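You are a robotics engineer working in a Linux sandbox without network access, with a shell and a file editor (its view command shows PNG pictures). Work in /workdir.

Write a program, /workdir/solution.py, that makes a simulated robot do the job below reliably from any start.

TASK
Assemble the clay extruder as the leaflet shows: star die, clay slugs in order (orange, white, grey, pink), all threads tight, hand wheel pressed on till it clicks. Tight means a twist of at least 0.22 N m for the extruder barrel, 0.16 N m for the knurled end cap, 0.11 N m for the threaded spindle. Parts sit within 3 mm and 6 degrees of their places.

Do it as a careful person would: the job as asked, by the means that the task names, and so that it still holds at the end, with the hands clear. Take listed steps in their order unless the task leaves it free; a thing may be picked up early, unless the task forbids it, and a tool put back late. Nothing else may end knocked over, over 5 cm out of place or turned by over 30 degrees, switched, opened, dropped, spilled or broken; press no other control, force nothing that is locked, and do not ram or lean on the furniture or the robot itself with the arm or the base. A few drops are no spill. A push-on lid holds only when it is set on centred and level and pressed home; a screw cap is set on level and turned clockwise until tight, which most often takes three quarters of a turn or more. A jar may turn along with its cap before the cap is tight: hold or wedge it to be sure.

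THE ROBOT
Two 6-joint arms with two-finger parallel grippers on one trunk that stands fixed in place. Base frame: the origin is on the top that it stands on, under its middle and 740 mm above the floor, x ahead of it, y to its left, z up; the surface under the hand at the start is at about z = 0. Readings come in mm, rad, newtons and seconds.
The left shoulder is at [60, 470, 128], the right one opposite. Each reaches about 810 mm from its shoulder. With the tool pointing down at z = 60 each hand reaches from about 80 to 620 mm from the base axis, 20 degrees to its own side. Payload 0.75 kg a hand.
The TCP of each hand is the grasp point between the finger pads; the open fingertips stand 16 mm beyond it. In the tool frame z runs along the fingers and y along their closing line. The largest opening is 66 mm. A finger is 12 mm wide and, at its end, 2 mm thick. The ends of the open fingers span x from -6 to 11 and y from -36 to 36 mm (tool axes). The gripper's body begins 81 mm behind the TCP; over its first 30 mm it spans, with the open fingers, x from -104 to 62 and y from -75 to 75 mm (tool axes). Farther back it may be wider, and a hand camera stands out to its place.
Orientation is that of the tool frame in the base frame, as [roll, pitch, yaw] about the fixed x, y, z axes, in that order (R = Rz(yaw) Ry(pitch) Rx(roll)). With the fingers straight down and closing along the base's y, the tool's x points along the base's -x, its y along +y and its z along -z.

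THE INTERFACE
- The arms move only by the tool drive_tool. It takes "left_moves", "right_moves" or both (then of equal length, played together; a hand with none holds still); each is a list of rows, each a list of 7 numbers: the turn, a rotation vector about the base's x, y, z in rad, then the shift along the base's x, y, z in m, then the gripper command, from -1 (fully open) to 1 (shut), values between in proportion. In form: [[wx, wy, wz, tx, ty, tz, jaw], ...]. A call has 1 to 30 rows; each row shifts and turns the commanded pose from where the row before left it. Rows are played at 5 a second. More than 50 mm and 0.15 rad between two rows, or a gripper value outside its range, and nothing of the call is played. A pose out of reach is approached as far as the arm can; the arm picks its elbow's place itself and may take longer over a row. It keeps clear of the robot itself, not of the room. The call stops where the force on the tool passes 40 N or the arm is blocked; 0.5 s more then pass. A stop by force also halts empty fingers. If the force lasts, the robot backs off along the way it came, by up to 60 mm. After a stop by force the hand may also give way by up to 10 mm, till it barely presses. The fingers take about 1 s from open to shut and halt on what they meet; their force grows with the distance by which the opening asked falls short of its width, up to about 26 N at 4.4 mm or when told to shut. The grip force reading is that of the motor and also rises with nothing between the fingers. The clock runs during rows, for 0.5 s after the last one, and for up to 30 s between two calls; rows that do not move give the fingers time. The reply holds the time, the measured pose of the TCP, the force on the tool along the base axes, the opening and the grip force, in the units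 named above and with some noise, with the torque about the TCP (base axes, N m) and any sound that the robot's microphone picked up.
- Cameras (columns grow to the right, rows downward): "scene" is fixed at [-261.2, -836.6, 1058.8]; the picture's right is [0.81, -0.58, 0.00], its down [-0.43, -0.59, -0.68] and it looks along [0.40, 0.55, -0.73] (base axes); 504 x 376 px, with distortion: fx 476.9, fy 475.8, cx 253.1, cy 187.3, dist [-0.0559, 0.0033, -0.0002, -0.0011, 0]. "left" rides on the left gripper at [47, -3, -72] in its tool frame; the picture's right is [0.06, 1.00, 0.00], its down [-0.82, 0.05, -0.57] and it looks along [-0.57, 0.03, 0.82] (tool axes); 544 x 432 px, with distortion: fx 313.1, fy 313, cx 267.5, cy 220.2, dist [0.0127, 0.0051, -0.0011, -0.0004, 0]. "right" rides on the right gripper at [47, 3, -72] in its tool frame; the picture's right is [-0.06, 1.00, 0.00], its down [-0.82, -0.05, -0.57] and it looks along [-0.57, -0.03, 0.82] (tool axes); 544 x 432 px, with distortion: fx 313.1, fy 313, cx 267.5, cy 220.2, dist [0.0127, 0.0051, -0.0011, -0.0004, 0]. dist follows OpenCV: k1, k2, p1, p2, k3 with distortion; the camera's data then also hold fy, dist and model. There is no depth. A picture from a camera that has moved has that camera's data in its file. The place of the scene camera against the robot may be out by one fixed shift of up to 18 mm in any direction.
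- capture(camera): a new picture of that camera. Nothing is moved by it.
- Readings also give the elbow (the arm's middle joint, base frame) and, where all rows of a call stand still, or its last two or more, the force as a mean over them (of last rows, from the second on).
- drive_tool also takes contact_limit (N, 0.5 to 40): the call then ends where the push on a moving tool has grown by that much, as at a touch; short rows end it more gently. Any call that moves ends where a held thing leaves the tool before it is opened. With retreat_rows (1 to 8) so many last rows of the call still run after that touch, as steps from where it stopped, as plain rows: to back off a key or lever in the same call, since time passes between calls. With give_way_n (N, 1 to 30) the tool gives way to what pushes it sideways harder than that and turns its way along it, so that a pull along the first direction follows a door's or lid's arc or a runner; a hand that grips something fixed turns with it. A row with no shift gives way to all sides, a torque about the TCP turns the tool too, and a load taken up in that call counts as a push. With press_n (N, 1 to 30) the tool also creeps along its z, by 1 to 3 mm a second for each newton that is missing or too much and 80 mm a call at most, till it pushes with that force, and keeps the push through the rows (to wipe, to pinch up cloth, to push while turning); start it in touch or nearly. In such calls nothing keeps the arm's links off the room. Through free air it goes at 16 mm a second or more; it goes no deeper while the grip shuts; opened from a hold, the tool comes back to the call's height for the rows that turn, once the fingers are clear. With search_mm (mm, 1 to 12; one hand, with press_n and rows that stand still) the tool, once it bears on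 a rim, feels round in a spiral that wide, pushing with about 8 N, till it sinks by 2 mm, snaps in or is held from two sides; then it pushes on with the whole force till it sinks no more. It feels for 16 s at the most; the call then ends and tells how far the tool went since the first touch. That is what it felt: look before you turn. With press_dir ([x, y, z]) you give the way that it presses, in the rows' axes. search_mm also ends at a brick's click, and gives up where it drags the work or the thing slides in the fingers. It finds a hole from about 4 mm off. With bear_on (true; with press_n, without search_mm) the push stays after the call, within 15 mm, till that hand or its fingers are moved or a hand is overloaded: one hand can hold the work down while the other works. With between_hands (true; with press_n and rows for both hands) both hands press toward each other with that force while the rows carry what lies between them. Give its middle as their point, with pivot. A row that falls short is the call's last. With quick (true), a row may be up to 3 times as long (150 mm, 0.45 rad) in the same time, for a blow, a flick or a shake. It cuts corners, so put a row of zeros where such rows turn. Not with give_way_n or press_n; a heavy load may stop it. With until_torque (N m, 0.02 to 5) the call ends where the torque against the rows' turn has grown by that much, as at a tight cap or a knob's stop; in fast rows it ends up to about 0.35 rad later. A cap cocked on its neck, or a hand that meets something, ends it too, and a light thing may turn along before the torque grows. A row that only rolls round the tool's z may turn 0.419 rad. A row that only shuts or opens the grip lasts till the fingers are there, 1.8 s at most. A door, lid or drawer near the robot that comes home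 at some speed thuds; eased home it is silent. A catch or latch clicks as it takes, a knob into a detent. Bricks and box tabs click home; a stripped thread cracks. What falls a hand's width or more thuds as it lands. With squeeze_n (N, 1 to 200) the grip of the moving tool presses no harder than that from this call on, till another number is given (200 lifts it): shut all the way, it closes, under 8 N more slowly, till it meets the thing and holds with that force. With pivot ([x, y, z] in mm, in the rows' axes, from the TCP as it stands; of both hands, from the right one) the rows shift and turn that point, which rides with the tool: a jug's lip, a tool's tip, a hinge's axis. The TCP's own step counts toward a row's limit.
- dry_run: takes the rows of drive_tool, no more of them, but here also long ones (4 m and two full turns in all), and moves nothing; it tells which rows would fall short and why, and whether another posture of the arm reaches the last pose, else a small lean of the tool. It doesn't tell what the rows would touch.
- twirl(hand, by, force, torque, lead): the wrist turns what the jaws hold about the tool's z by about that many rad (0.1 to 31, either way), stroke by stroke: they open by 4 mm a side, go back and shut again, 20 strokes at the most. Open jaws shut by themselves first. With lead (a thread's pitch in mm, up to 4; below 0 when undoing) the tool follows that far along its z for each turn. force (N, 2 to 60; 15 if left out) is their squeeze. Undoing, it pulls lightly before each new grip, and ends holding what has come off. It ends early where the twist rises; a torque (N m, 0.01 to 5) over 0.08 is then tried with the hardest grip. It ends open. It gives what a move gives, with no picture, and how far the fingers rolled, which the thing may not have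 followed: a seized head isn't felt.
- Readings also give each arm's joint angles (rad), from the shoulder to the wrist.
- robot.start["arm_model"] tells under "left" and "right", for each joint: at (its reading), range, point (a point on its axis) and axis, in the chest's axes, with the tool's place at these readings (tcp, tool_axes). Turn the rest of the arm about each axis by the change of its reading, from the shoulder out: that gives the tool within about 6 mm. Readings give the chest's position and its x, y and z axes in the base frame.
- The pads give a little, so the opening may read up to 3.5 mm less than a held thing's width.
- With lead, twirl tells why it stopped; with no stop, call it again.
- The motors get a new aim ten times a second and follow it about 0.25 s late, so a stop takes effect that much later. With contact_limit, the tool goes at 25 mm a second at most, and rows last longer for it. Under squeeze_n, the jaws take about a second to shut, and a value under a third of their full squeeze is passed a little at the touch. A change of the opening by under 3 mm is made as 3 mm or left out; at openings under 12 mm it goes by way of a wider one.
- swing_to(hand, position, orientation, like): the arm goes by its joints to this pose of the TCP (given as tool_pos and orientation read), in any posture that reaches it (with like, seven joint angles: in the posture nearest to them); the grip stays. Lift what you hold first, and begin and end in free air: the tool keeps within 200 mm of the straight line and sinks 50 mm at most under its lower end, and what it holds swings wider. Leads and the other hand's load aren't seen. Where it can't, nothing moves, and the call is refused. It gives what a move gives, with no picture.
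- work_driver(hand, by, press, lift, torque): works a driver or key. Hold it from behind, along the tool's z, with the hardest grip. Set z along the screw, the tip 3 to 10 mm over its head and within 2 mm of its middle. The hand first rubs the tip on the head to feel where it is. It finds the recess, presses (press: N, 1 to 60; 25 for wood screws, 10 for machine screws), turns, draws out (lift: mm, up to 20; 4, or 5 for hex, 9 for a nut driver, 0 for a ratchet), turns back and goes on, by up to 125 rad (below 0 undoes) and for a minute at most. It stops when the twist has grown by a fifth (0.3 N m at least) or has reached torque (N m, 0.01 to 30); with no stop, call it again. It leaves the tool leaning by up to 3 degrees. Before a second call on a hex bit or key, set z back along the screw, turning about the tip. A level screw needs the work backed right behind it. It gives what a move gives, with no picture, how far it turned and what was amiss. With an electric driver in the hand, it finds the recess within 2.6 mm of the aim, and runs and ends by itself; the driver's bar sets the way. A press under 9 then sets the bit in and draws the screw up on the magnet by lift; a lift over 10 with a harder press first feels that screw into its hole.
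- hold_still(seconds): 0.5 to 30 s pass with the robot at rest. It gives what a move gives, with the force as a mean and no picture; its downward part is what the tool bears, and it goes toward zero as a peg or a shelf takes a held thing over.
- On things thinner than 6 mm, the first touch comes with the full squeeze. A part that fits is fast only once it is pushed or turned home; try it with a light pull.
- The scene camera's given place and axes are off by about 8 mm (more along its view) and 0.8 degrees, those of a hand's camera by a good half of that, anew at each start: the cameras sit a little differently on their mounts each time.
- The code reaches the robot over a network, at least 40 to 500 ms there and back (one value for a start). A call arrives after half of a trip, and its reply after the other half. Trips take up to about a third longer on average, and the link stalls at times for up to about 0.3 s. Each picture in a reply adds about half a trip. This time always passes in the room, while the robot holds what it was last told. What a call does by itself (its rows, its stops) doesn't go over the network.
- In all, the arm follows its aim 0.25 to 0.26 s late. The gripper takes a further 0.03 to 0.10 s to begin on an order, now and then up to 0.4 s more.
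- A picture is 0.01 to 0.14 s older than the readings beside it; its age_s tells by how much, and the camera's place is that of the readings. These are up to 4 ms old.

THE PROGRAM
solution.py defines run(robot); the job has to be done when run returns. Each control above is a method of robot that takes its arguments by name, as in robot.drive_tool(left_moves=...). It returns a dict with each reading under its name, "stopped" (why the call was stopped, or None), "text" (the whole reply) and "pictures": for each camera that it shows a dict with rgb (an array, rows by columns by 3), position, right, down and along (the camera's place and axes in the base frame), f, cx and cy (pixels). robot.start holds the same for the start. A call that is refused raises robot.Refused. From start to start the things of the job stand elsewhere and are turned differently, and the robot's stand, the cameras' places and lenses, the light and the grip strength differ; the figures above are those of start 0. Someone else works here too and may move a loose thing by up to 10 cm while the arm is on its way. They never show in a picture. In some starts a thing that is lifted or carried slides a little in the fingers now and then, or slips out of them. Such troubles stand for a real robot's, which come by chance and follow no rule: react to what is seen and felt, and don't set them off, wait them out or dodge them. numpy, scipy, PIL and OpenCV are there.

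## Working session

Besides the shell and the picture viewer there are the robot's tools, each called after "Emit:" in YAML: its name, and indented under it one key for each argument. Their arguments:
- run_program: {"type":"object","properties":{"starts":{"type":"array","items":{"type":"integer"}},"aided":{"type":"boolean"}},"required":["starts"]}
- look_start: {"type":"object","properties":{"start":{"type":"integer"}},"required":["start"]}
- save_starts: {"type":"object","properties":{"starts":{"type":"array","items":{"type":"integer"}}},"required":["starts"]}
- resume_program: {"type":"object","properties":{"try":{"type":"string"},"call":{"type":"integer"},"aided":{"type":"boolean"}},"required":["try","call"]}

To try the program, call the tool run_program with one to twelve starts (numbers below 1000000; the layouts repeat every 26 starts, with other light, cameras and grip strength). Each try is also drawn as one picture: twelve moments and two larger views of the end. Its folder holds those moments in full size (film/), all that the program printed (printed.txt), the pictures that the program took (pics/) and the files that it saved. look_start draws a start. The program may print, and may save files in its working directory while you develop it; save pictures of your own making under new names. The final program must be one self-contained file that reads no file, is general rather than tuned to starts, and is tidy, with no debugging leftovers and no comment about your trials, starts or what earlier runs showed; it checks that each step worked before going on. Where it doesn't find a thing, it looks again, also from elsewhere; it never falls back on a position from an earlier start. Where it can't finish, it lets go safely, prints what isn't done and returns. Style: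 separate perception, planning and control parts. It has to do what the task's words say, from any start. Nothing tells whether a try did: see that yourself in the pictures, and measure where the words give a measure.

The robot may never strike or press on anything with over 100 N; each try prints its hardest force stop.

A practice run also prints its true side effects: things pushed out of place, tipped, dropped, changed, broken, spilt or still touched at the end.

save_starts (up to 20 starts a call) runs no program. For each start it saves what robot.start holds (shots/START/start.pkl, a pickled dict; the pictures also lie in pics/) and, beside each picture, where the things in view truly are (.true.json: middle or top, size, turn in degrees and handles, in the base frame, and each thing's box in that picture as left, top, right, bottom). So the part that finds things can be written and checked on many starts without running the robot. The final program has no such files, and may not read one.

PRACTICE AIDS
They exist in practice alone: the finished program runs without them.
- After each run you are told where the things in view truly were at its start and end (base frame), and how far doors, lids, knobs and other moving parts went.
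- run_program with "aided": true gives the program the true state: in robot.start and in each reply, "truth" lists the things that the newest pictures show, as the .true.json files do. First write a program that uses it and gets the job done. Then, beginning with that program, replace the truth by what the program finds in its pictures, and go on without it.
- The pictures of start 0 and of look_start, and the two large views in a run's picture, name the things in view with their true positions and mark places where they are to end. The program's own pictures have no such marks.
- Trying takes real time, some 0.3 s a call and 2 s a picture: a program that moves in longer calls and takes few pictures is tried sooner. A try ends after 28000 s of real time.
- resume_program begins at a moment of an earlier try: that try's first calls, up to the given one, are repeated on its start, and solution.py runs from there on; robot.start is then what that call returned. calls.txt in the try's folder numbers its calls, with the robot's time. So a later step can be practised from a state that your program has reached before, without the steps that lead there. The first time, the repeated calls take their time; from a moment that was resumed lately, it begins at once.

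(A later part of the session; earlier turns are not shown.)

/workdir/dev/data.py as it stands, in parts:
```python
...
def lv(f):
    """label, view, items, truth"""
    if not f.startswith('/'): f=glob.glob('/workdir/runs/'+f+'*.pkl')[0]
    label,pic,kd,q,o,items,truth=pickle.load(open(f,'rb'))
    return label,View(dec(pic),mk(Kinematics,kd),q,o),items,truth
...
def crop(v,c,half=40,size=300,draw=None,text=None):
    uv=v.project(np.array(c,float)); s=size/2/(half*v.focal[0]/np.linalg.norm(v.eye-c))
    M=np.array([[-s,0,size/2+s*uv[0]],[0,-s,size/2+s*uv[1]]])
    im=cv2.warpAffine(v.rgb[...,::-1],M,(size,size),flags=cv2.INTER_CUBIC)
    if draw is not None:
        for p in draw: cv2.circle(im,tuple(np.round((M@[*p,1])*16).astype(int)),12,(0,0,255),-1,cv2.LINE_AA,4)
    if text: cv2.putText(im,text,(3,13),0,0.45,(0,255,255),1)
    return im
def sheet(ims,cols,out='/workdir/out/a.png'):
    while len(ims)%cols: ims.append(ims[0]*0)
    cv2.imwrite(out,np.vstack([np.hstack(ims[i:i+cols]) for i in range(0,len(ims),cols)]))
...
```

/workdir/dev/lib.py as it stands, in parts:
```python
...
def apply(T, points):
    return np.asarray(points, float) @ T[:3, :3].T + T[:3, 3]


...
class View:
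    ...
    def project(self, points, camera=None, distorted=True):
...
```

Emit:
run_program:
  starts: [1,2,3,4,5,6,7,8,9,10,11,12]
  aided: true

```text
start 1: the program ran to its end; ended at 1153 s after 524 calls; force stops 1, the hardest at 40 N; side effects: none; picture: runs/039_start1/film.png
truly, at the start (base frame, mm): cast extruder stand middle [351.0, 0.0, 31.0], turned -90.0 degrees; six-sided die holder middle [291.0, 160.0, 27.0], turned -90.0 degrees; star die middle [219.0, 27.0, 14.0], turned 110.0 degrees; orange clay slug middle [113.0, 28.0, 8.0], turned -164.0 degrees; white clay slug middle [138.0, -38.0, 8.0], turned -15.0 degrees; grey clay slug middle [305.0, -112.0, 17.0], turned 60.0 degrees; pink clay slug middle [489.0, -102.0, 17.0], turned 38.0 degrees; extruder piston middle [328.0, -202.0, 18.0], turned -93.0 degrees; extruder barrel middle [385.0, 112.0, 26.0], turned -105.0 degrees; knurled end cap middle [365.0, -135.0, 21.0], turned -178.0 degrees; threaded spindle middle [374.0, -240.0, 20.0], turned -100.0 degrees; hand wheel middle [378.0, 294.0, 19.0], turned 15.0 degrees; spindle block middle [441.0, -270.0, 32.0], turned -90.0 degrees; extruder ware board middle [371.0, 0.0, 5.0], turned -90.0 degrees; square die middle [291.0, 325.0, 14.0], turned -90.0 degrees; clay extruder leaflet middle [644.0, 0.0, 133.0], turned -90.0 degrees
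truly, at the end (base frame, mm): cast extruder stand middle [291.0, -95.0, 31.0], turned -90.0 degrees; six-sided die holder middle [291.0, -95.0, 55.0], turned -93.0 degrees; orange clay slug middle [113.0, 28.0, 8.0], turned -164.0 degrees; white clay slug middle [138.0, -38.0, 8.0], turned -15.0 degrees; grey clay slug middle [295.0, -280.0, 17.0], turned 45.0 degrees; pink clay slug middle [488.0, -103.0, 17.0], turned 38.0 degrees; extruder piston middle [327.0, -203.0, 18.0], turned -93.0 degrees; extruder barrel middle [292.0, -95.0, 111.0], turned 126.0 degrees; knurled end cap middle [356.0, -381.0, 21.0], turned 161.0 degrees; threaded spindle middle [373.0, -241.0, 20.0], turned -98.0 degrees; hand wheel middle [377.0, 293.0, 19.0], turned 16.0 degrees; square die middle [290.0, 324.0, 14.0], turned -90.0 degrees; spindle block middle [441.0, -271.0, 32.0], turned -90.0 degrees; sealed red paint pot middle [666.0, -427.0, 31.0], turned -78.0 degrees; terracotta pinch bowl middle [666.0, 503.0, 26.0], turned -90.0 degrees
Trouble with 'bring the stand within reach': stopped in row 7 (right hand): the force on the tool passed its limit at 40 N (the readings are from after the stop); the commanded pose is now the measured one
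Trouble with 'seat the die holder': something holds the right hand 5 mm off its place
Trouble with 'screw the barrel tight': the barrel slipped out of the right hand
Trouble with 'screw the barrel tight': the barrel slipped out of the right hand
Trouble with 'screw the barrel tight': the barrel has slid in the fingers
Trouble with 'screw the barrel tight': the barrel does not get tight
Not done: screw the barrel tight; put the orange slug in; put the white slug in; put the grey slug in; put the pink slug in; put the piston in; screw the cap tight; screw the spindle tight; press the hand wheel on

start 2: the program ran to its end; ended at 336 s after 160 calls; force stops 0; side effects: none; picture: runs/039_start2/film.png
truly, at the start (base frame, mm): cast extruder stand middle [442.0, -42.0, 31.0], turned 91.0 degrees; six-sided die holder middle [291.0, 160.0, 27.0], turned -90.0 degrees; star die middle [307.0, -50.0, 14.0], turned -29.0 degrees; orange clay slug middle [128.0, 4.0, 8.0], turned 129.0 degrees; white clay slug middle [242.0, -374.0, 17.0], turned 95.0 degrees; grey clay slug middle [124.0, -255.0, 8.0], turned -117.0 degrees; pink clay slug middle [373.0, -193.0, 17.0], turned 6.0 degrees; extruder piston middle [341.0, -240.0, 18.0], turned -90.0 degrees; extruder barrel middle [385.0, 195.0, 26.0], turned -31.0 degrees; knurled end cap middle [474.0, -170.0, 21.0], turned -115.0 degrees; threaded spindle middle [386.0, -322.0, 20.0], turned 82.0 degrees; hand wheel middle [371.0, 277.0, 19.0], turned -156.0 degrees; extruder ware board middle [371.0, 0.0, 5.0], turned -90.0 degrees; spindle block middle [441.0, -270.0, 32.0], turned -90.0 degrees; square die middle [291.0, 325.0, 14.0], turned -90.0 degrees; clay extruder leaflet middle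 [644.0, 0.0, 133.0], turned -90.0 degrees
truly, at the end (base frame, mm): cast extruder stand middle [442.0, -42.0, 31.0], turned 91.0 degrees; six-sided die holder middle [291.0, 160.0, 27.0], turned -90.0 degrees; star die middle [306.0, -303.0, 14.0], turned -58.0 degrees; orange clay slug middle [128.0, 4.0, 8.0], turned 129.0 degrees; white clay slug middle [242.0, -374.0, 17.0], turned 95.0 degrees; extruder piston middle [341.0, -240.0, 18.0], turned -90.0 degrees; extruder barrel middle [406.0, 182.0, 26.0], turned -31.0 degrees; threaded spindle middle [386.0, -322.0, 20.0], turned 82.0 degrees; hand wheel middle [371.0, 277.0, 19.0], turned -156.0 degrees; square die middle [291.0, 325.0, 14.0], turned -90.0 degrees; spindle block middle [441.0, -270.0, 32.0], turned -90.0 degrees; terracotta pinch bowl middle [666.0, 503.0, 26.0], turned -90.0 degrees; sealed red paint pot middle [666.0, -427.0, 31.0], turned -78.0 degrees
Trouble with 'bring the stand within reach': no hand gets to the stand
Trouble with 'bring the stand within reach': no hand gets to the stand
Trouble with 'bring the stand within reach': no hand gets to the stand
Trouble with 'bring the stand within reach': no hand gets to the stand
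Not done: bring the stand within reach; seat the die holder; put the star die in; screw the barrel tight; put the orange slug in; put the white slug in; put the grey slug in; put the pink slug in; put the piston in; screw the cap tight; screw the spindle tight; press the hand wheel on

start 3: the program ran to its end; ended at 927 s after 435 calls; force stops 1, the hardest at 40 N; side effects: none; picture: runs/039_start3/film.png
truly, at the start (base frame, mm): cast extruder stand middle [351.0, 0.0, 31.0], turned -90.0 degrees; six-sided die holder middle [291.0, 160.0, 27.0], turned -90.0 degrees; star die middle [235.0, 294.0, 14.0], turned 85.0 degrees; orange clay slug middle [297.0, -108.0, 17.0], turned -175.0 degrees; white clay slug middle [221.0, -77.0, 17.0], turned 49.0 degrees; grey clay slug middle [208.0, -262.0, 17.0], turned -169.0 degrees; pink clay slug middle [371.0, -130.0, 17.0], turned 77.0 degrees; extruder piston middle [327.0, -287.0, 18.0], turned 103.0 degrees; extruder barrel middle [439.0, 105.0, 26.0], turned 8.0 degrees; knurled end cap middle [452.0, 5.0, 21.0], turned 93.0 degrees; threaded spindle middle [379.0, -306.0, 20.0], turned -92.0 degrees; hand wheel middle [448.0, 221.0, 19.0], turned -113.0 degrees; extruder ware board middle [371.0, 0.0, 5.0], turned -90.0 degrees; spindle block middle [441.0, -270.0, 32.0], turned -90.0 degrees; clay extruder leaflet middle [644.0, 0.0, 133.0], turned -90.0 degrees; square die middle [291.0, 325.0, 14.0], turned -90.0 degrees
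truly, at the end (base frame, mm): cast extruder stand middle [323.0, -145.0, 31.0], turned -80.0 degrees; six-sided die holder middle [323.0, -145.0, 55.0], turned -142.0 degrees; orange clay slug middle [169.0, -19.0, 8.0], turned -160.0 degrees; white clay slug middle [221.0, -79.0, 17.0], turned 49.0 degrees; grey clay slug middle [208.0, -264.0, 17.0], turned -169.0 degrees; pink clay slug middle [430.0, -400.0, 17.0], turned 43.0 degrees; extruder piston middle [327.0, -289.0, 18.0], turned 103.0 degrees; extruder barrel middle [324.0, -146.0, 111.0], turned -124.0 degrees; knurled end cap middle [452.0, 4.0, 21.0], turned 93.0 degrees; threaded spindle middle [378.0, -307.0, 20.0], turned -90.0 degrees; hand wheel middle [447.0, 220.0, 19.0], turned -113.0 degrees; square die middle [290.0, 324.0, 14.0], turned -90.0 degrees; spindle block middle [441.0, -271.0, 32.0], turned -90.0 degrees; sealed red paint pot middle [666.0, -427.0, 31.0], turned -78.0 degrees
Trouble with 'bring the stand within reach': stopped in row 4 (right hand): the force on the tool passed its limit at 40 N (the readings are from after the stop); the commanded pose is now the measured one
Trouble with 'screw the barrel tight': the barrel does not get tight
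Trouble with 'screw the barrel tight': the right arm cannot reach [ 323. -146.  195.]
Trouble with 'screw the barrel tight': the right arm cannot reach [ 319. -146.  195.]
Trouble with 'screw the barrel tight': the right arm cannot reach [ 321. -149.  194.]
Not done: screw the barrel tight; put the orange slug in; put the white slug in; put the grey slug in; put the pink slug in; put the piston in; screw the cap tight; screw the spindle tight; press the hand wheel on

start 4: the program ran to its end; ended at 953 s after 480 calls; force stops 0; side effects: none; picture: runs/039_start4/film.png
truly, at the start (base frame, mm): cast extruder stand middle [292.0, -84.0, 31.0], turned -69.0 degrees; six-sided die holder middle [83.0, -43.0, 18.0], turned -9.0 degrees; star die middle [165.0, 240.0, 14.0], turned -169.0 degrees; orange clay slug middle [174.0, -126.0, 17.0], turned 127.0 degrees; white clay slug middle [259.0, -235.0, 17.0], turned -174.0 degrees; grey clay slug middle [240.0, -412.0, 17.0], turned -76.0 degrees; pink clay slug middle [447.0, -128.0, 17.0], turned 2.0 degrees; extruder piston middle [291.0, -290.0, 18.0], turned -90.0 degrees; extruder barrel middle [398.0, 95.0, 26.0], turned -70.0 degrees; knurled end cap middle [418.0, -68.0, 21.0], turned -24.0 degrees; threaded spindle middle [310.0, -429.0, 20.0], turned -93.0 degrees; hand wheel middle [344.0, 270.0, 19.0], turned 144.0 degrees; extruder ware board middle [321.0, -50.0, 5.0], turned -90.0 degrees; spindle block middle [391.0, -320.0, 32.0], turned -90.0 degrees; square die middle [241.0, 275.0, 14.0], turned -90.0 degrees; clay extruder leaflet middle [594.0, -50.0, 133.0], turned -90.0 degrees
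truly, at the end (base frame, mm): cast extruder stand middle [277.0, -107.0, 31.0], turned -70.0 degrees; six-sided die holder middle [277.0, -107.0, 55.0], turned -72.0 degrees; orange clay slug middle [174.0, -126.0, 17.0], turned 127.0 degrees; white clay slug middle [259.0, -235.0, 17.0], turned -174.0 degrees; grey clay slug middle [240.0, -412.0, 17.0], turned -76.0 degrees; pink clay slug middle [447.0, -128.0, 17.0], turned 2.0 degrees; extruder piston middle [291.0, -290.0, 18.0], turned -90.0 degrees; extruder barrel middle [277.0, -107.0, 111.0], turned 171.0 degrees; knurled end cap middle [418.0, -68.0, 21.0], turned -24.0 degrees; threaded spindle middle [310.0, -429.0, 20.0], turned -93.0 degrees; hand wheel middle [344.0, 270.0, 19.0], turned 144.0 degrees; spindle block middle [391.0, -320.0, 32.0], turned -90.0 degrees; square die middle [241.0, 275.0, 14.0], turned -90.0 degrees; terracotta pinch bowl middle [616.0, 453.0, 26.0], turned -90.0 degrees; sealed red paint pot middle [616.0, -477.0, 31.0], turned -78.0 degrees; sealed green paint pot middle [641.0, -397.0, 31.0], turned -78.0 degrees
Trouble with 'put the star die in': there is no room for the hand where it has to go
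Trouble with 'screw the barrel tight': the barrel does not get tight
Trouble with 'screw the barrel tight': the right arm cannot reach [ 273. -102.  194.]
Trouble with 'screw the barrel tight': the right arm cannot reach [ 272. -100.  196.]
Trouble with 'screw the barrel tight': the right arm cannot reach [ 273. -102.  195.]
Not done: screw the barrel tight; put the orange slug in; put the white slug in; put the grey slug in; put the pink slug in; put the piston in; screw the cap tight; screw the spindle tight; press the hand wheel on

start 5: the program ran to its end; ended at 1089 s after 436 calls; force stops 0; side effects: none; picture: runs/039_start5/film.png
truly, at the start (base frame, mm): cast extruder stand middle [351.0, -50.0, 31.0], turned -90.0 degrees; six-sided die holder middle [291.0, 110.0, 27.0], turned -90.0 degrees; star die middle [233.0, 102.0, 14.0], turned 100.0 degrees; orange clay slug middle [159.0, -120.0, 8.0], turned 34.0 degrees; white clay slug middle [233.0, -178.0, 17.0], turned 13.0 degrees; grey clay slug middle [261.0, -247.0, 17.0], turned -54.0 degrees; pink clay slug middle [476.0, -40.0, 17.0], turned -57.0 degrees; extruder piston middle [336.0, -250.0, 18.0], turned 142.0 degrees; extruder barrel middle [440.0, 57.0, 26.0], turned -155.0 degrees; knurled end cap middle [406.0, -167.0, 21.0], turned -46.0 degrees; threaded spindle middle [528.0, -297.0, 14.0], turned 40.0 degrees; hand wheel middle [484.0, 231.0, 19.0], turned -153.0 degrees; extruder ware board middle [371.0, -50.0, 5.0], turned -90.0 degrees; spindle block middle [441.0, -320.0, 32.0], turned -90.0 degrees; clay extruder leaflet middle [644.0, -50.0, 133.0], turned -90.0 degrees
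truly, at the end (base frame, mm): cast extruder stand middle [336.0, -135.0, 31.0], turned -89.0 degrees; six-sided die holder middle [336.0, -135.0, 55.0], turned -152.0 degrees; orange clay slug middle [159.0, -120.0, 8.0], turned 34.0 degrees; white clay slug middle [233.0, -178.0, 17.0], turned 13.0 degrees; grey clay slug middle [261.0, -247.0, 17.0], turned -54.0 degrees; pink clay slug middle [476.0, -40.0, 17.0], turned -57.0 degrees; extruder piston middle [336.0, -250.0, 18.0], turned 142.0 degrees; extruder barrel middle [336.0, -135.0, 111.0], turned 88.0 degrees; knurled end cap middle [329.0, -340.0, 21.0], turned -51.0 degrees; threaded spindle middle [528.0, -297.0, 14.0], turned 41.0 degrees; hand wheel middle [484.0, 231.0, 19.0], turned -153.0 degrees; spindle block middle [441.0, -320.0, 32.0], turned -90.0 degrees; square die middle [291.0, 275.0, 14.0], turned -90.0 degrees; sealed red paint pot middle [666.0, -477.0, 31.0], turned -78.0 degrees; terracotta pinch bowl middle [666.0, 453.0, 26.0], turned -90.0 degrees
Trouble with 'put the star die in': the fingers closed to 0 mm, which is not the width of the star die
Trouble with 'screw the barrel tight': the barrel does not get tight
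Trouble with 'screw the barrel tight': the right arm cannot reach [ 335. -135.  194.]
Trouble with 'screw the barrel tight': the right arm cannot reach [ 335. -135.  195.]
Trouble with 'screw the barrel tight': the right arm cannot reach [ 336. -135.  195.]
Not done: screw the barrel tight; put the orange slug in; put the white slug in; put the grey slug in; put the pink slug in; put the piston in; screw the cap tight; screw the spindle tight; press the hand wheel on

start 6: the program ran to its end; ended at 1909 s after 928 calls; force stops 0; side effects: none; picture: runs/039_start6/film.png
truly, at the start (base frame, mm): cast extruder stand middle [384.0, -4.0, 31.0], turned -11.0 degrees; six-sided die holder middle [291.0, 160.0, 27.0], turned -90.0 degrees; orange clay slug middle [325.0, -363.0, 17.0], turned 116.0 degrees; white clay slug middle [244.0, -221.0, 17.0], turned -128.0 degrees; grey clay slug middle [148.0, -31.0, 8.0], turned 121.0 degrees; pink clay slug middle [501.0, -91.0, 17.0], turned -34.0 degrees; extruder piston middle [329.0, -212.0, 18.0], turned -15.0 degrees; extruder barrel middle [505.0, 43.0, 26.0], turned -32.0 degrees; knurled end cap middle [409.0, -164.0, 21.0], turned -15.0 degrees; threaded spindle middle [440.0, -376.0, 20.0], turned -26.0 degrees; hand wheel middle [365.0, 282.0, 19.0], turned 21.0 degrees; extruder ware board middle [371.0, 0.0, 5.0], turned -90.0 degrees; spindle block middle [441.0, -270.0, 32.0], turned -90.0 degrees; clay extruder leaflet middle [644.0, 0.0, 133.0], turned -90.0 degrees
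truly, at the end (base frame, mm): cast extruder stand middle [287.0, -102.0, 31.0], turned -7.0 degrees; six-sided die holder middle [287.0, -102.0, 55.0], turned -129.0 degrees; extruder barrel middle [287.0, -102.0, 110.0], turned -66.0 degrees; knurled end cap middle [287.0, -102.0, 159.0], turned 10.0 degrees; threaded spindle middle [287.0, -102.0, 200.0], turned -12.0 degrees; hand wheel middle [287.0, -102.0, 252.0], turned -40.0 degrees; spindle block middle [438.0, -273.0, 32.0], turned -90.0 degrees; terracotta pinch bowl middle [666.0, 503.0, 26.0], turned -90.0 degrees; sealed red paint pot middle [666.0, -427.0, 31.0], turned -78.0 degrees
Trouble with 'put the star die in': there is no room for the hand where it has to go
Trouble with 'put the grey slug in': the grey slug is not seen in the barrel
Trouble with 'put the grey slug in': no hand can take the grey slug where it lies
Trouble with 'put the pink slug in': the pink slug is not seen in the barrel
The extruder is assembled.

start 7: the program ran to its end; ended at 858 s after 416 calls; force stops 1, the hardest at 40 N; side effects: none; picture: runs/039_start7/film.png
truly, at the start (base frame, mm): cast extruder stand middle [351.0, 0.0, 31.0], turned -90.0 degrees; six-sided die holder middle [291.0, 160.0, 27.0], turned -90.0 degrees; star die middle [202.0, 274.0, 12.0], turned 112.0 degrees; orange clay slug middle [188.0, -48.0, 13.0], turned -87.0 degrees; white clay slug middle [298.0, -176.0, 17.0], turned -107.0 degrees; grey clay slug middle [146.0, -125.0, 8.0], turned 125.0 degrees; pink clay slug middle [495.0, 60.0, 17.0], turned 142.0 degrees; extruder piston middle [351.0, -326.0, 18.0], turned -176.0 degrees; extruder barrel middle [478.0, -36.0, 26.0], turned -148.0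 degrees; knurled end cap middle [472.0, -153.0, 21.0], turned -18.0 degrees; threaded spindle middle [534.0, -265.0, 16.0], turned 18.0 degrees; hand wheel middle [439.0, 334.0, 19.0], turned -96.0 degrees; extruder ware board middle [371.0, 0.0, 5.0], turned -90.0 degrees; spindle block middle [441.0, -270.0, 32.0], turned -90.0 degrees; square die middle [291.0, 325.0, 14.0], turned -90.0 degrees; clay extruder leaflet middle [644.0, 0.0, 133.0], turned -90.0 degrees
truly, at the end (base frame, mm): cast extruder stand middle [304.0, -144.0, 31.0], turned -92.0 degrees; six-sided die holder middle [304.0, -144.0, 55.0], turned -154.0 degrees; orange clay slug middle [188.0, -48.0, 13.0], turned -87.0 degrees; white clay slug middle [362.0, -403.0, 17.0], turned -141.0 degrees; grey clay slug middle [146.0, -125.0, 8.0], turned 125.0 degrees; pink clay slug middle [495.0, 59.0, 17.0], turned 142.0 degrees; extruder piston middle [351.0, -327.0, 18.0], turned -176.0 degrees; extruder barrel middle [303.0, -144.0, 111.0], turned 72.0 degrees; knurled end cap middle [472.0, -154.0, 21.0], turned -18.0 degrees; hand wheel middle [439.0, 333.0, 19.0], turned -96.0 degrees; square die middle [291.0, 324.0, 14.0], turned -90.0 degrees; spindle block middle [441.0, -271.0, 32.0], turned -90.0 degrees; terracotta pinch bowl middle [666.0, 503.0, 26.0], turned -90.0 degrees; sealed red paint pot middle [666.0, -427.0, 31.0], turned -78.0 degrees
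Trouble with 'bring the stand within reach': stopped in row 7 (right hand): the force on the tool passed its limit at 40 N (the readings are from after the stop); the commanded pose is now the measured one
Trouble with 'screw the barrel tight': the barrel does not get tight
Trouble with 'screw the barrel tight': the right arm cannot reach [ 313. -141.  194.]
Trouble with 'screw the barrel tight': the right arm cannot reach [ 309. -142.  194.]
Trouble with 'screw the barrel tight': the right arm cannot reach [ 311. -143.  194.]
Not done: screw the barrel tight; put the orange slug in; put the white slug in; put the grey slug in; put the pink slug in; put the piston in; screw the cap tight; screw the spindle tight; press the hand wheel on

start 8: the program ran to its end; ended at 782 s after 376 calls; force stops 1, the hardest at 42 N; side effects: none; picture: runs/039_start8/film.png
truly, at the start (base frame, mm): cast extruder stand middle [301.0, 0.0, 31.0], turned -90.0 degrees; six-sided die holder middle [83.0, 88.0, 18.0], turned 31.0 degrees; star die middle [166.0, 85.0, 14.0], turned -100.0 degrees; orange clay slug middle [149.0, -240.0, 14.0], turned 1.0 degrees; white clay slug middle [178.0, -347.0, 17.0], turned 163.0 degrees; grey clay slug middle [255.0, -207.0, 17.0], turned 151.0 degrees; pink clay slug middle [404.0, -50.0, 17.0], turned -57.0 degrees; extruder piston middle [279.0, -345.0, 18.0], turned -133.0 degrees; extruder barrel middle [404.0, 56.0, 26.0], turned 165.0 degrees; knurled end cap middle [312.0, -199.0, 21.0], turned 98.0 degrees; threaded spindle middle [319.0, -285.0, 20.0], turned 116.0 degrees; hand wheel middle [373.0, 328.0, 19.0], turned -25.0 degrees; extruder ware board middle [321.0, 0.0, 5.0], turned -90.0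 degrees; spindle block middle [391.0, -270.0, 32.0], turned -90.0 degrees; clay extruder leaflet middle [594.0, 0.0, 133.0], turned -90.0 degrees; square die middle [241.0, 325.0, 14.0], turned -90.0 degrees
truly, at the end (base frame, mm): cast extruder stand middle [234.0, -87.0, 31.0], turned -94.0 degrees; six-sided die holder middle [234.0, -87.0, 55.0], turned 23.0 degrees; orange clay slug middle [148.0, -241.0, 14.0], turned 0.0 degrees; white clay slug middle [177.0, -348.0, 17.0], turned 163.0 degrees; grey clay slug middle [254.0, -208.0, 17.0], turned 151.0 degrees; pink clay slug middle [403.0, -51.0, 17.0], turned -57.0 degrees; extruder piston middle [278.0, -346.0, 18.0], turned -133.0 degrees; extruder barrel middle [235.0, -88.0, 111.0], turned -139.0 degrees; knurled end cap middle [311.0, -200.0, 21.0], turned 98.0 degrees; threaded spindle middle [319.0, -286.0, 20.0], turned 100.0 degrees; hand wheel middle [372.0, 327.0, 19.0], turned -25.0 degrees; square die middle [240.0, 324.0, 14.0], turned -90.0 degrees; spindle block middle [390.0, -271.0, 32.0], turned -90.0 degrees; sealed red paint pot middle [616.0, -427.0, 31.0], turned -78.0 degrees; terracotta pinch bowl middle [616.0, 503.0, 26.0], turned -90.0 degrees; sealed green paint pot middle [641.0, -347.0, 31.0], turned -78.0 degrees
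Trouble with 'bring the stand within reach': stopped in row 4 (right hand): the force on the tool passed its limit at 42 N (the readings are from after the stop); the commanded pose is now the measured one
Trouble with 'screw the barrel tight': the barrel does not get tight
Trouble with 'screw the barrel tight': the right arm cannot reach [226. -88. 195.]
Trouble with 'screw the barrel tight': the right arm cannot reach [229. -87. 194.]
Trouble with 'screw the barrel tight': the right arm cannot reach [228. -87. 194.]
Not done: screw the barrel tight; put the orange slug in; put the white slug in; put the grey slug in; put the pink slug in; put the piston in; screw the cap tight; screw the spindle tight; press the hand wheel on

start 9: the program ran to its end; ended at 1056 s after 474 calls; force stops 0; side effects: none; picture: runs/039_start9/film.png
truly, at the start (base frame, mm): cast extruder stand middle [301.0, 0.0, 31.0], turned -90.0 degrees; six-sided die holder middle [241.0, 160.0, 27.0], turned -90.0 degrees; star die middle [191.0, 222.0, 14.0], turned 146.0 degrees; orange clay slug middle [118.0, -206.0, 8.0], turned -11.0 degrees; white clay slug middle [214.0, -141.0, 17.0], turned -158.0 degrees; grey clay slug middle [197.0, -365.0, 17.0], turned 50.0 degrees; pink clay slug middle [291.0, -160.0, 17.0], turned -90.0 degrees; extruder piston middle [297.0, -346.0, 18.0], turned -111.0 degrees; extruder barrel middle [429.0, -23.0, 26.0], turned -172.0 degrees; knurled end cap middle [424.0, -112.0, 21.0], turned 123.0 degrees; threaded spindle middle [362.0, -374.0, 20.0], turned -156.0 degrees; hand wheel middle [453.0, 295.0, 19.0], turned -167.0 degrees; extruder ware board middle [321.0, 0.0, 5.0], turned -90.0 degrees; spindle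 block middle [391.0, -270.0, 32.0], turned -90.0 degrees; clay extruder leaflet middle [598.0, 9.0, 133.0], turned -91.0 degrees; square die middle [241.0, 325.0, 14.0], turned -90.0 degrees
truly, at the end (base frame, mm): cast extruder stand middle [315.0, -116.0, 31.0], turned -84.0 degrees; six-sided die holder middle [315.0, -116.0, 55.0], turned -146.0 degrees; orange clay slug middle [118.0, -206.0, 8.0], turned -11.0 degrees; white clay slug middle [214.0, -142.0, 17.0], turned -158.0 degrees; grey clay slug middle [197.0, -366.0, 17.0], turned 50.0 degrees; pink clay slug middle [190.0, -199.0, 17.0], turned -82.0 degrees; extruder piston middle [297.0, -347.0, 18.0], turned -111.0 degrees; extruder barrel middle [315.0, -116.0, 111.0], turned 15.0 degrees; knurled end cap middle [424.0, -112.0, 21.0], turned 123.0 degrees; threaded spindle middle [362.0, -374.0, 20.0], turned -161.0 degrees; hand wheel middle [453.0, 295.0, 19.0], turned -167.0 degrees; square die middle [241.0, 324.0, 14.0], turned -90.0 degrees; spindle block middle [391.0, -270.0, 32.0], turned -90.0 degrees; sealed red paint pot middle [616.0, -427.0, 31.0], turned -78.0 degrees; terracotta pinch bowl middle [616.0, 503.0, 26.0], turned -90.0 degrees; sealed green paint pot middle [641.0, -347.0, 31.0], turned -78.0 degrees
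Trouble with 'bring the stand within reach': the pink slug slipped out of the right hand
Trouble with 'put the star die in': something holds the right hand 5 mm off its place
Trouble with 'screw the barrel tight': the barrel does not get tight
Trouble with 'screw the barrel tight': the right arm cannot reach [ 313. -120.  194.]
Trouble with 'screw the barrel tight': the right arm cannot reach [ 313. -120.  194.]
Trouble with 'screw the barrel tight': the right arm cannot reach [ 315. -118.  194.]
Not done: screw the barrel tight; put the orange slug in; put the white slug in; put the grey slug in; put the pink slug in; put the piston in; screw the cap tight; screw the spindle tight; press the hand wheel on

start 10: the program ran to its end; ended at 1326 s after 676 calls; force stops 1, the hardest at 41 N; side effects: none; picture: runs/039_start10/film.png
truly, at the start (base frame, mm): cast extruder stand middle [351.0, 0.0, 31.0], turned -90.0 degrees; six-sided die holder middle [291.0, 160.0, 27.0], turned -90.0 degrees; star die middle [244.0, 239.0, 14.0], turned -124.0 degrees; orange clay slug middle [298.0, 104.0, 17.0], turned -145.0 degrees; white clay slug middle [246.0, -398.0, 17.0], turned -12.0 degrees; grey clay slug middle [198.0, -104.0, 13.0], turned -115.0 degrees; pink clay slug middle [382.0, 177.0, 17.0], turned 17.0 degrees; extruder piston middle [359.0, -230.0, 18.0], turned -63.0 degrees; extruder barrel middle [465.0, 18.0, 26.0], turned 103.0 degrees; knurled end cap middle [486.0, -75.0, 21.0], turned 43.0 degrees; threaded spindle middle [533.0, -277.0, 16.0], turned 59.0 degrees; hand wheel middle [454.0, 295.0, 19.0], turned -99.0 degrees; extruder ware board middle [371.0, 0.0, 5.0], turned -90.0 degrees; spindle block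 middle [441.0, -270.0, 32.0], turned -90.0 degrees; square die middle [291.0, 325.0, 14.0], turned -90.0 degrees; clay extruder leaflet middle [644.0, 0.0, 133.0], turned -90.0 degrees
truly, at the end (base frame, mm): cast extruder stand middle [297.0, -122.0, 31.0], turned -85.0 degrees; six-sided die holder middle [297.0, -122.0, 55.0], turned -148.0 degrees; extruder barrel middle [297.0, -122.0, 110.0], turned -43.0 degrees; knurled end cap middle [297.0, -122.0, 159.0], turned 52.0 degrees; hand wheel middle [453.0, 294.0, 19.0], turned -99.0 degrees; square die middle [290.0, 324.0, 14.0], turned -90.0 degrees; spindle block middle [441.0, -271.0, 32.0], turned -90.0 degrees; terracotta pinch bowl middle [666.0, 503.0, 26.0], turned -90.0 degrees; sealed red paint pot middle [666.0, -427.0, 31.0], turned -78.0 degrees
Trouble with 'bring the stand within reach': stopped in row 3 (right hand): the force on the tool passed its limit at 41 N (the readings are from after the stop); the commanded pose is now the measured one
Trouble with 'put the pink slug in': the pink slug slipped out of the left hand
Trouble with 'screw the spindle tight': no hand can take the spindle where it lies
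Trouble with 'screw the spindle tight': the spindle slipped out of the right hand
Trouble with 'screw the spindle tight': no hand can take the spindle where it lies
Trouble with 'screw the spindle tight': no hand can take the spindle where it lies
Not done: screw the spindle tight; press the hand wheel on

start 11: the program ran to its end; ended at 937 s after 406 calls; force stops 0; side effects: none; picture: runs/039_start11/film.png
truly, at the start (base frame, mm): cast extruder stand middle [345.0, 63.0, 31.0], turned 0.0 degrees; six-sided die holder middle [291.0, 160.0, 27.0], turned -90.0 degrees; star die middle [216.0, 66.0, 14.0], turned 172.0 degrees; orange clay slug middle [275.0, -274.0, 17.0], turned -27.0 degrees; white clay slug middle [320.0, -159.0, 17.0], turned 124.0 degrees; pink clay slug middle [471.0, -183.0, 17.0], turned -27.0 degrees; extruder piston middle [346.0, -340.0, 18.0], turned 117.0 degrees; extruder barrel middle [469.0, -16.0, 26.0], turned -176.0 degrees; knurled end cap middle [473.0, -107.0, 21.0], turned 101.0 degrees; threaded spindle middle [450.0, -354.0, 20.0], turned -34.0 degrees; hand wheel middle [406.0, 337.0, 19.0], turned -126.0 degrees; extruder ware board middle [371.0, 0.0, 5.0], turned -90.0 degrees; spindle block middle [441.0, -270.0, 32.0], turned -90.0 degrees; square die middle [291.0, 325.0, 14.0], turned -90.0 degrees; clay extruder leaflet middle [644.0, 0.0, 133.0], turned -90.0 degrees
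truly, at the end (base frame, mm): cast extruder stand middle [303.0, -140.0, 31.0], turned 8.0 degrees; six-sided die holder middle [302.0, -140.0, 55.0], turned -114.0 degrees; white clay slug middle [392.0, -402.0, 17.0], turned 91.0 degrees; grey clay slug middle [197.0, 16.0, 13.0], turned -26.0 degrees; pink clay slug middle [471.0, -185.0, 17.0], turned -27.0 degrees; extruder piston middle [346.0, -342.0, 18.0], turned 117.0 degrees; extruder barrel middle [303.0, -141.0, 111.0], turned 74.0 degrees; knurled end cap middle [473.0, -109.0, 21.0], turned 101.0 degrees; threaded spindle middle [450.0, -355.0, 20.0], turned -13.0 degrees; hand wheel middle [405.0, 335.0, 19.0], turned -126.0 degrees; square die middle [290.0, 323.0, 14.0], turned -90.0 degrees; spindle block middle [441.0, -272.0, 32.0], turned -90.0 degrees; sealed red paint pot middle [666.0, -427.0, 31.0], turned -78.0 degrees; terracotta pinch bowl middle [666.0, 503.0, 26.0], turned -90.0 degrees
Trouble with 'screw the barrel tight': the barrel does not get tight
Trouble with 'screw the barrel tight': the right arm cannot reach [ 301. -139.  194.]
Trouble with 'screw the barrel tight': the right arm cannot reach [ 302. -140.  194.]
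Trouble with 'screw the barrel tight': the right arm cannot reach [ 300. -137.  194.]
Not done: screw the barrel tight; put the orange slug in; put the white slug in; put the grey slug in; put the pink slug in; put the piston in; screw the cap tight; screw the spindle tight; press the hand wheel on

start 12: the program ran to its end; ended at 1145 s after 639 calls; force stops 1, the hardest at 40 N; side effects: gun spindle is still touched; picture: runs/039_start12/film.png
truly, at the start (base frame, mm): cast extruder stand middle [374.0, 8.0, 31.0], turned 30.0 degrees; six-sided die holder middle [149.0, 159.0, 18.0], turned 39.0 degrees; star die middle [138.0, -20.0, 5.0], turned -66.0 degrees; orange clay slug middle [219.0, -316.0, 17.0], turned 22.0 degrees; white clay slug middle [320.0, -278.0, 17.0], turned 172.0 degrees; grey clay slug middle [285.0, -122.0, 17.0], turned -148.0 degrees; pink clay slug middle [433.0, -151.0, 17.0], turned 153.0 degrees; extruder piston middle [332.0, -211.0, 18.0], turned -19.0 degrees; extruder barrel middle [507.0, 80.0, 26.0], turned -154.0 degrees; knurled end cap middle [480.0, 179.0, 21.0], turned 6.0 degrees; threaded spindle middle [390.0, -363.0, 20.0], turned -54.0 degrees; hand wheel middle [394.0, 277.0, 19.0], turned 28.0 degrees; extruder ware board middle [371.0, 0.0, 5.0], turned -90.0 degrees; spindle block middle [441.0, -270.0, 32.0], turned -90.0 degrees; clay extruder leaflet middle [650.0, -22.0, 133.0], turned -90.0 degrees
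truly, at the end (base frame, mm): cast extruder stand middle [316.0, -112.0, 31.0], turned 30.0 degrees; six-sided die holder middle [316.0, -112.0, 55.0], turned 28.0 degrees; extruder barrel middle [316.0, -112.0, 110.0], turned -19.0 degrees; knurled end cap middle [316.0, -112.0, 159.0], turned -58.0 degrees; threaded spindle middle [406.0, -300.0, 137.0], turned -55.0 degrees; hand wheel middle [393.0, 276.0, 19.0], turned 28.0 degrees; spindle block middle [441.0, -271.0, 32.0], turned -90.0 degrees; square die middle [290.0, 324.0, 14.0], turned -90.0 degrees; sealed green paint pot middle [691.0, -347.0, 31.0], turned -78.0 degrees; sealed red paint pot middle [666.0, -427.0, 31.0], turned -78.0 degrees; extruder ware board middle [370.0, -1.0, 5.0], turned -90.0 degrees; clay extruder leaflet middle [650.0, -22.0, 133.0], turned -90.0 degrees
Trouble with 'bring the stand within reach': stopped in row 6 (right hand): the force on the tool passed its limit at 40 N (the readings are from after the stop); the commanded pose is now the measured one
Trouble with 'put the orange slug in': the orange slug is not seen in the barrel
Trouble with 'put the orange slug in': the right arm cannot reach [324. -98. 222.]
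Trouble with 'screw the spindle tight': the block is not where it was
Trouble with 'screw the spindle tight': the block is not where it was
Trouble with 'screw the spindle tight': the block is not where it was
Trouble with 'screw the spindle tight': the block is not where it was
The hands could not be taken clear: the block is not where it was
Not done: screw the spindle tight; press the hand wheel on
```

```bash
cd /workdir/dev; for s in 3 9 6; do echo == $s; grep -E "twists|stroke|gauge barrel|rests" ../runs/039_start$s/log.txt | head -22 | sed -E 's/tool \[[^]]*\] //; s/([0-9]\.[0-9]{2})[0-9]+/\1/g' | cut -c1-230; done
```

```text
== 3
  rests -0.57 tilt 0.2 yaw -134.6 F [0.27, 1.28, 4.67] M [0.01, -0.05, -0.02] op 33.5
  gauge barrel [0.59 0.49 1.48] was 6.5 0.43 T[324, -145, 111] y48 t180 [63, 158]
  stroke 4.97 False tilt 0.3 yaw 88.3 F [-0.8, 1.0, 1.6] M [0.04, 0.01, 0.03] op 33.1
  gauge barrel [ 0.22 -0.67 -0.44] was 0.0 0.68 T[324, -146, 111] y127 t180 [63, 158]
  stroke 4.97 False tilt 0.5 yaw 88.3 F [1.2, 1.2, 4.5] M [-0.06, -0.03, 0.07] op 33.5
  gauge barrel [-0.17  1.19 -0.4 ] was 0.0 0.66 T[324, -145, 111] y-160 t180 [63, 158]
  stroke 4.97 False tilt 0.3 yaw 88.5 F [1.2, 0.2, 2.1] M [-0.02, -0.05, 0.02] op 32.8
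  gauge barrel [-0.95  0.43 -0.17] was 0.0 0.65 T[323, -145, 111] y-78 t180 [63, 158]
  stroke 5.00 False tilt 0.2 yaw 88.3 F [1.0, 1.0, 2.2] M [-0.09, -0.04, 0.03] op 33.5
  gauge barrel [-0.44  0.72 -0.55] was 0.0 0.63 T[323, -145, 111] y-6 t180 [63, 158]
  stroke 4.99 False tilt 0.4 yaw 87.8 F [0.5, 0.5, 0.4] M [-0.01, 0.0, 0.02] op 32.8
  gauge barrel [ 0.17 -0.07 -0.19] was 0.0 0.68 T[324, -146, 111] y71 t180 [63, 158]
  stroke 4.97 False tilt 0.5 yaw 87.8 F [0.3, 0.3, 3.7] M [-0.06, 0.03, 0.06] op 33.9
  gauge barrel [ 0.55  0.19 -0.14] was 0.0 0.66 T[324, -146, 111] y146 t180 [63, 158]
  stroke 4.98 False tilt 0.6 yaw 87.8 F [-0.1, 1.4, 2.4] M [0.08, -0.02, 0.06] op 32.8
  gauge barrel [ 0.25  0.35 -0.35] was 0.0 0.67 T[324, -145, 111] y-138 t180 [63, 158]
  stroke 4.98 False tilt 0.6 yaw 87.8 F [0.4, 1.1, 0.4] M [-0.01, 0.01, 0.0] op 33.9
  gauge barrel [-0.29 -0.3  -0.28] was 0.0 0.70 T[324, -146, 111] y-64 t180 [63, 158]
  stroke 4.98 False tilt 0.1 yaw 87.6 F [-1.1, -0.2, 1.9] M [0.06, -0.02, 0.04] op 32.8
  gauge barrel [ 0.42 -0.43 -0.47] was 0.0 0.64 T[324, -146, 111] y11 t180 [63, 158]
  stroke 4.98 False tilt 0.3 yaw 88.2 F [-0.4, -1.7, 2.3] M [-0.01, -0.03, 0.04] op 33.9
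  gauge barrel [-0.76  0.75 -0.45] was 0.0 0.63 T[323, -145, 111] y86 t180 [63, 158]
== 9
  rests -1.45 tilt 0.2 yaw -120.1 F [-0.62, 0.02, 5.58] M [-0.12, 0.0, 0.01] op 32.5
  gauge barrel [-0.09  0.18 -1.  ] was 6.5 0.65 T[314, -116, 111] y-167 t180 [63, 158]
  stroke 4.98 False tilt 0.2 yaw 91.1 F [0.7, 0.6, 2.1] M [0.05, -0.08, 0.06] op 33.9
  gauge barrel [ 1.28 -0.25 -1.48] was 0.0 0.66 T[315, -117, 111] y-92 t180 [63, 158]
  stroke 4.98 False tilt 0.2 yaw 90.8 F [-0.6, -0.1, 2.8] M [-0.04, 0.0, 0.02] op 32.9
  gauge barrel [ 1.18  1.06 -1.4 ] was 0.0 0.65 T[315, -116, 111] y-16 t180 [63, 158]
  stroke 4.97 False tilt 0.1 yaw 91.7 F [0.4, -0.5, 2.6] M [0.04, -0.04, 0.06] op 33.9
  gauge barrel [ 0.11  0.67 -1.33] was 0.0 0.64 T[314, -116, 111] y60 t180 [63, 158]
  stroke 4.99 False tilt 0.0 yaw 91.3 F [0.9, -0.4, 3.3] M [0.07, -0.22, 0.04] op 32.9
  gauge barrel [ 0.17  0.65 -1.47] was 0.0 0.66 T[314, -116, 111] y135 t180 [63, 158]
  stroke 4.98 False tilt 0.2 yaw 91.6 F [0.6, -1.2, 2.1] M [-0.03, -0.04, 0.06] op 33.9
  gauge barrel [-0.04  0.49 -1.3 ] was 0.0 0.62 T[314, -116, 111] y-150 t180 [63, 158]
  stroke 4.99 False tilt 0.1 yaw 91.1 F [0.8, 1.0, 2.4] M [0.15, -0.01, 0.08] op 32.9
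  gauge barrel [ 0.63 -0.16 -1.39] was 0.0 0.67 T[315, -116, 111] y-75 t180 [63, 158]
  stroke 4.98 False tilt 0.3 yaw 91.7 F [0.7, -0.2, 3.1] M [-0.05, 0.05, 0.06] op 33.9
  gauge barrel [-0.17  0.44 -1.42] was 0.0 0.66 T[314, -116, 111] y0 t180 [63, 158]
  stroke 4.99 False tilt 0.4 yaw 91.5 F [1.3, 0.3, 3.6] M [-0.03, -0.01, 0.04] op 32.9
  gauge barrel [-0.02 -0.23 -1.6 ] was 0.0 0.60 T[315, -116, 111] y75 t180 [63, 158]
  stroke 4.99 False tilt 0.6 yaw 91.3 F [0.6, 1.6, 3.9] M [0.06, -0.05, 0.06] op 33.9
  gauge barrel [ 1.51  1.01 -1.41] was 0.0 0.64 T[316, -116, 111] y148 t180 [63, 158]
  stroke 4.96 False tilt 0.2 yaw 91.3 F [-0.9, 0.6, 2.0] M [0.14, -0.01, 0.0] op 32.9
  gauge barrel [ 0.27  0.82 -1.42] was 0.0 0.64 T[314, -116, 111] y-134 t180 [63, 158]
== 6
  rests 6.47 tilt 1.0 yaw -120.5 F [-0.57, -0.28, 4.7] M [0.19, -0.04, 0.0] op 32.8
  gauge barrel [0.71 0.09 6.13] was 6.5 0.66 T[287, -102, 116] y-48 t0 [69, 164]
  stroke 4.98 False tilt 0.9 yaw 95.3 F [-1.2, -0.3, -0.1] M [0.01, 0.07, 0.08] op 33.1
  gauge barrel [1.14 0.63 4.93] was 4.5 0.66 T[287, -102, 115] y25 t0 [67, 162]
  stroke 4.96 False tilt 0.4 yaw 95.5 F [-0.6, 0.6, 0.4] M [0.09, 0.03, 0.09] op 33.5
  gauge barrel [0.99 0.5  3.23] was 3.3 0.69 T[287, -102, 113] y102 t0 [66, 161]
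  stroke 4.97 False tilt 0.4 yaw 95.1 F [0.3, 0.2, 2.6] M [0.09, 0.03, 0.05] op 33.5
  gauge barrel [1.23 0.02 1.56] was 1.6 0.72 T[287, -102, 112] y177 t0 [64, 159]
  stroke 4.11 True tilt 0.7 yaw 143.8 F [0.9, 0.1, -0.1] M [-0.1, 0.12, -0.04] op 32.8
  gauge barrel [0.5  0.35 0.09] was 0.2 0.69 T[287, -102, 110] y-54 t0 [63, 158]
  twists [-0.06 -0.02  0.17  0.23  0.35  0.38  0.44] friction 0.08 most 0.38 T[287, -102, 110] y-65 t0 [63, 158]
  rests 4.91 tilt 1.3 yaw -119.5 F [-0.42, -0.44, 4.94] M [-0.05, 0.11, 0.06] op 43.2
  stroke 4.97 False tilt 1.1 yaw 95.5 F [0.0, 0.2, 3.8] M [-0.06, 0.19, 0.08] op 44.3
  stroke 4.97 False tilt 0.5 yaw 95.1 F [0.2, 0.0, 2.0] M [-0.05, 0.14, 0.1] op 43.6
  stroke 4.97 False tilt 0.3 yaw 95.2 F [-1.1, -1.2, 0.6] M [0.12, 0.04, 0.07] op 44.6
  stroke 3.70 True tilt 0.5 yaw 168.1 F [0.1, 0.2, 0.3] M [-0.08, 0.09, -0.04] op 43.2
  twists [-0.06  0.01  0.09  0.17  0.16  0.16  0.16  0.23  0.19  0.25  0.26  0.28  0.39  0.48] friction 0.08 most 0.39 T[287, -102, 159] y10 t0 [148, 171]
  rests 19.83 tilt 1.1 yaw -120.3 F [1.37, 2.44, 4.28] M [0.05, 0.07, 0.05] op 27.0
  stroke 4.97 False tilt 0.7 yaw 95.1 F [0.0, 0.3, 1.0] M [0.01, 0.04, 0.1] op 27.4
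  stroke 4.96 False tilt 1.1 yaw 95.1 F [0.6, 1.3, 0.1] M [0.02, -0.06, 0.07] op 27.0
  stroke 4.95 False tilt 0.7 yaw 95.4 F [0.0, -0.5, -1.2] M [0.07, -0.02, 0.11] op 27.4
  stroke 4.97 False tilt 0.6 yaw 94.7 F [0.0, 1.0, -0.3] M [0.08, 0.02, 0.02] op 27.0
```

```bash
cd /workdir/dev; cat > t14.py <<'EOF'
from data import *
ims=[]
for s in (6,10,12,3,9,11):
    fs=sorted(glob.glob('/workdir/runs/039_start%d/v*gauge_barrel.pkl'%s))[:1]+sorted(glob.glob('/workdir/runs/039_start%d/v*hover_barrel.pkl'%s))[-1:]+sorted(glob.glob('/workdir/runs/039_start%d/v*aim_barrel.pkl'%s))[-1:]
    for f in fs:
        label,v,items,truth=lv(f); T=items[0][1]
        ims.append(crop(v,apply(T,[0,0,80 if 'aim' not in f else 60]),28 if 'aim' not in f else 40,330,None,'%d %s t%d'%(s,label,truth['barrel']['tilt'])))
ims=[ims[i*3+j] for j in range(3) for i in range(6)]
sheet(ims,6)
EOF
python3 t14.py
```

```text
(no output)
```

View /workdir/out/a.png

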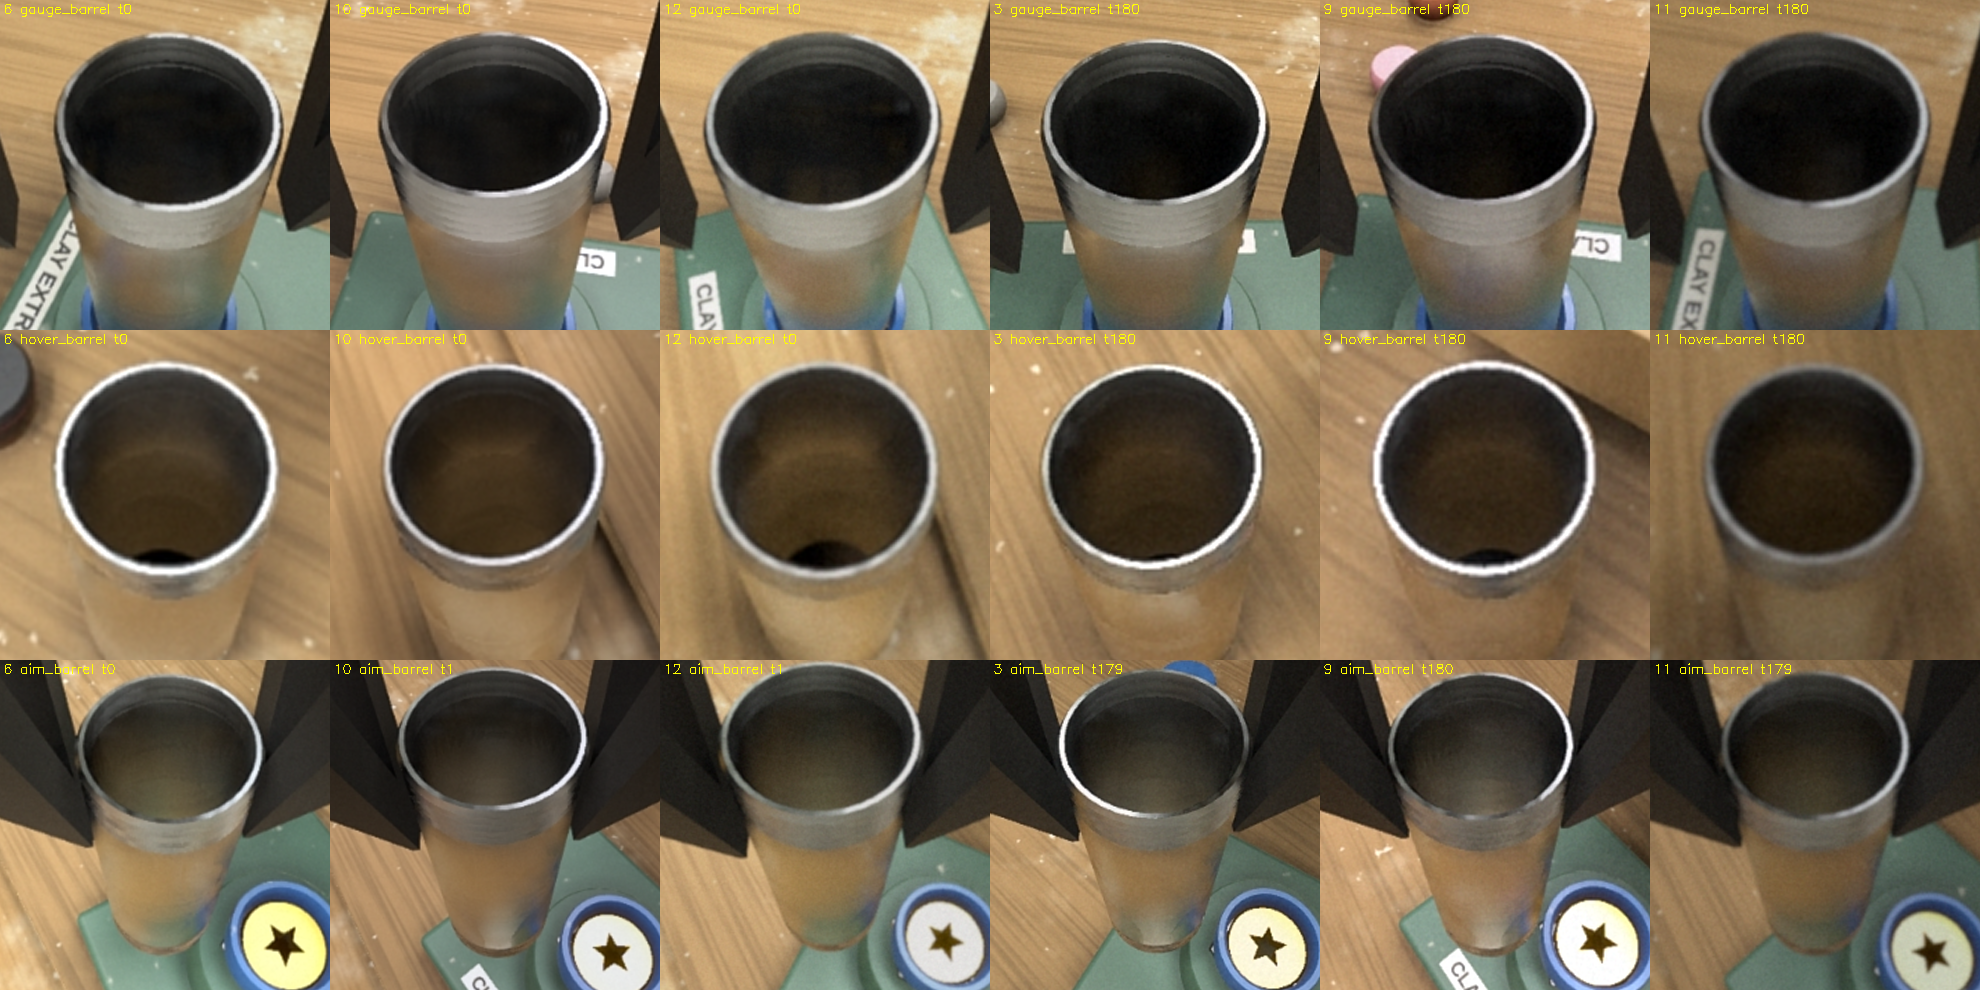

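```bash
cd /workdir/dev; cat > t14.py <<'EOF'
from data import *
ims=[]
for s in (6,10,12,3,9,11):
    fs=sorted(glob.glob('/workdir/runs/039_start%d/v*hover_barrel.pkl'%s))[:1]
    for f in fs:
        label,v,items,truth=lv(f); T=items[0][1]
        im=cv2.resize(v.rgb[::-1,::-1,::-1],None,fx=1.2,fy=1.2,interpolation=cv2.INTER_CUBIC)
        cv2.putText(im,'%d T y%d axis %d'%(s,truth['barrel']['yaw'],np.degrees(math.atan2(T[1,2],T[0,2]))),(5,20),0,0.7,(0,255,255),2)
        uv=(np.array([543,431])-v.project(apply(T,[0,0,95])))*1.2; cv2.putText(im,'top' if s in (6,10,12) else 'foot',tuple(int(x) for x in uv),0,0.5,(0,0,255),1)
        ims.append(im)
sheet(ims,3)
EOF
python3 t14.py; ls /workdir/out | head -50
```

```text
a.png
b.png
ba_005_start1.pkl
ba_005_start4.pkl
ba_005_start7.pkl
c.png
fcams.pkl
fm_left.png
fm_right.png
geo_block.png
geo_cap.png
geo_die.png
geo_holder.png
geo_piston.png
geo_slug.png
geo_stand.png
geo_wheel.png
scenes0.png
scenes18.png
scenes9.png
tracks_005_start1.pkl
tracks_005_start4.pkl
tracks_005_start7.pkl
```

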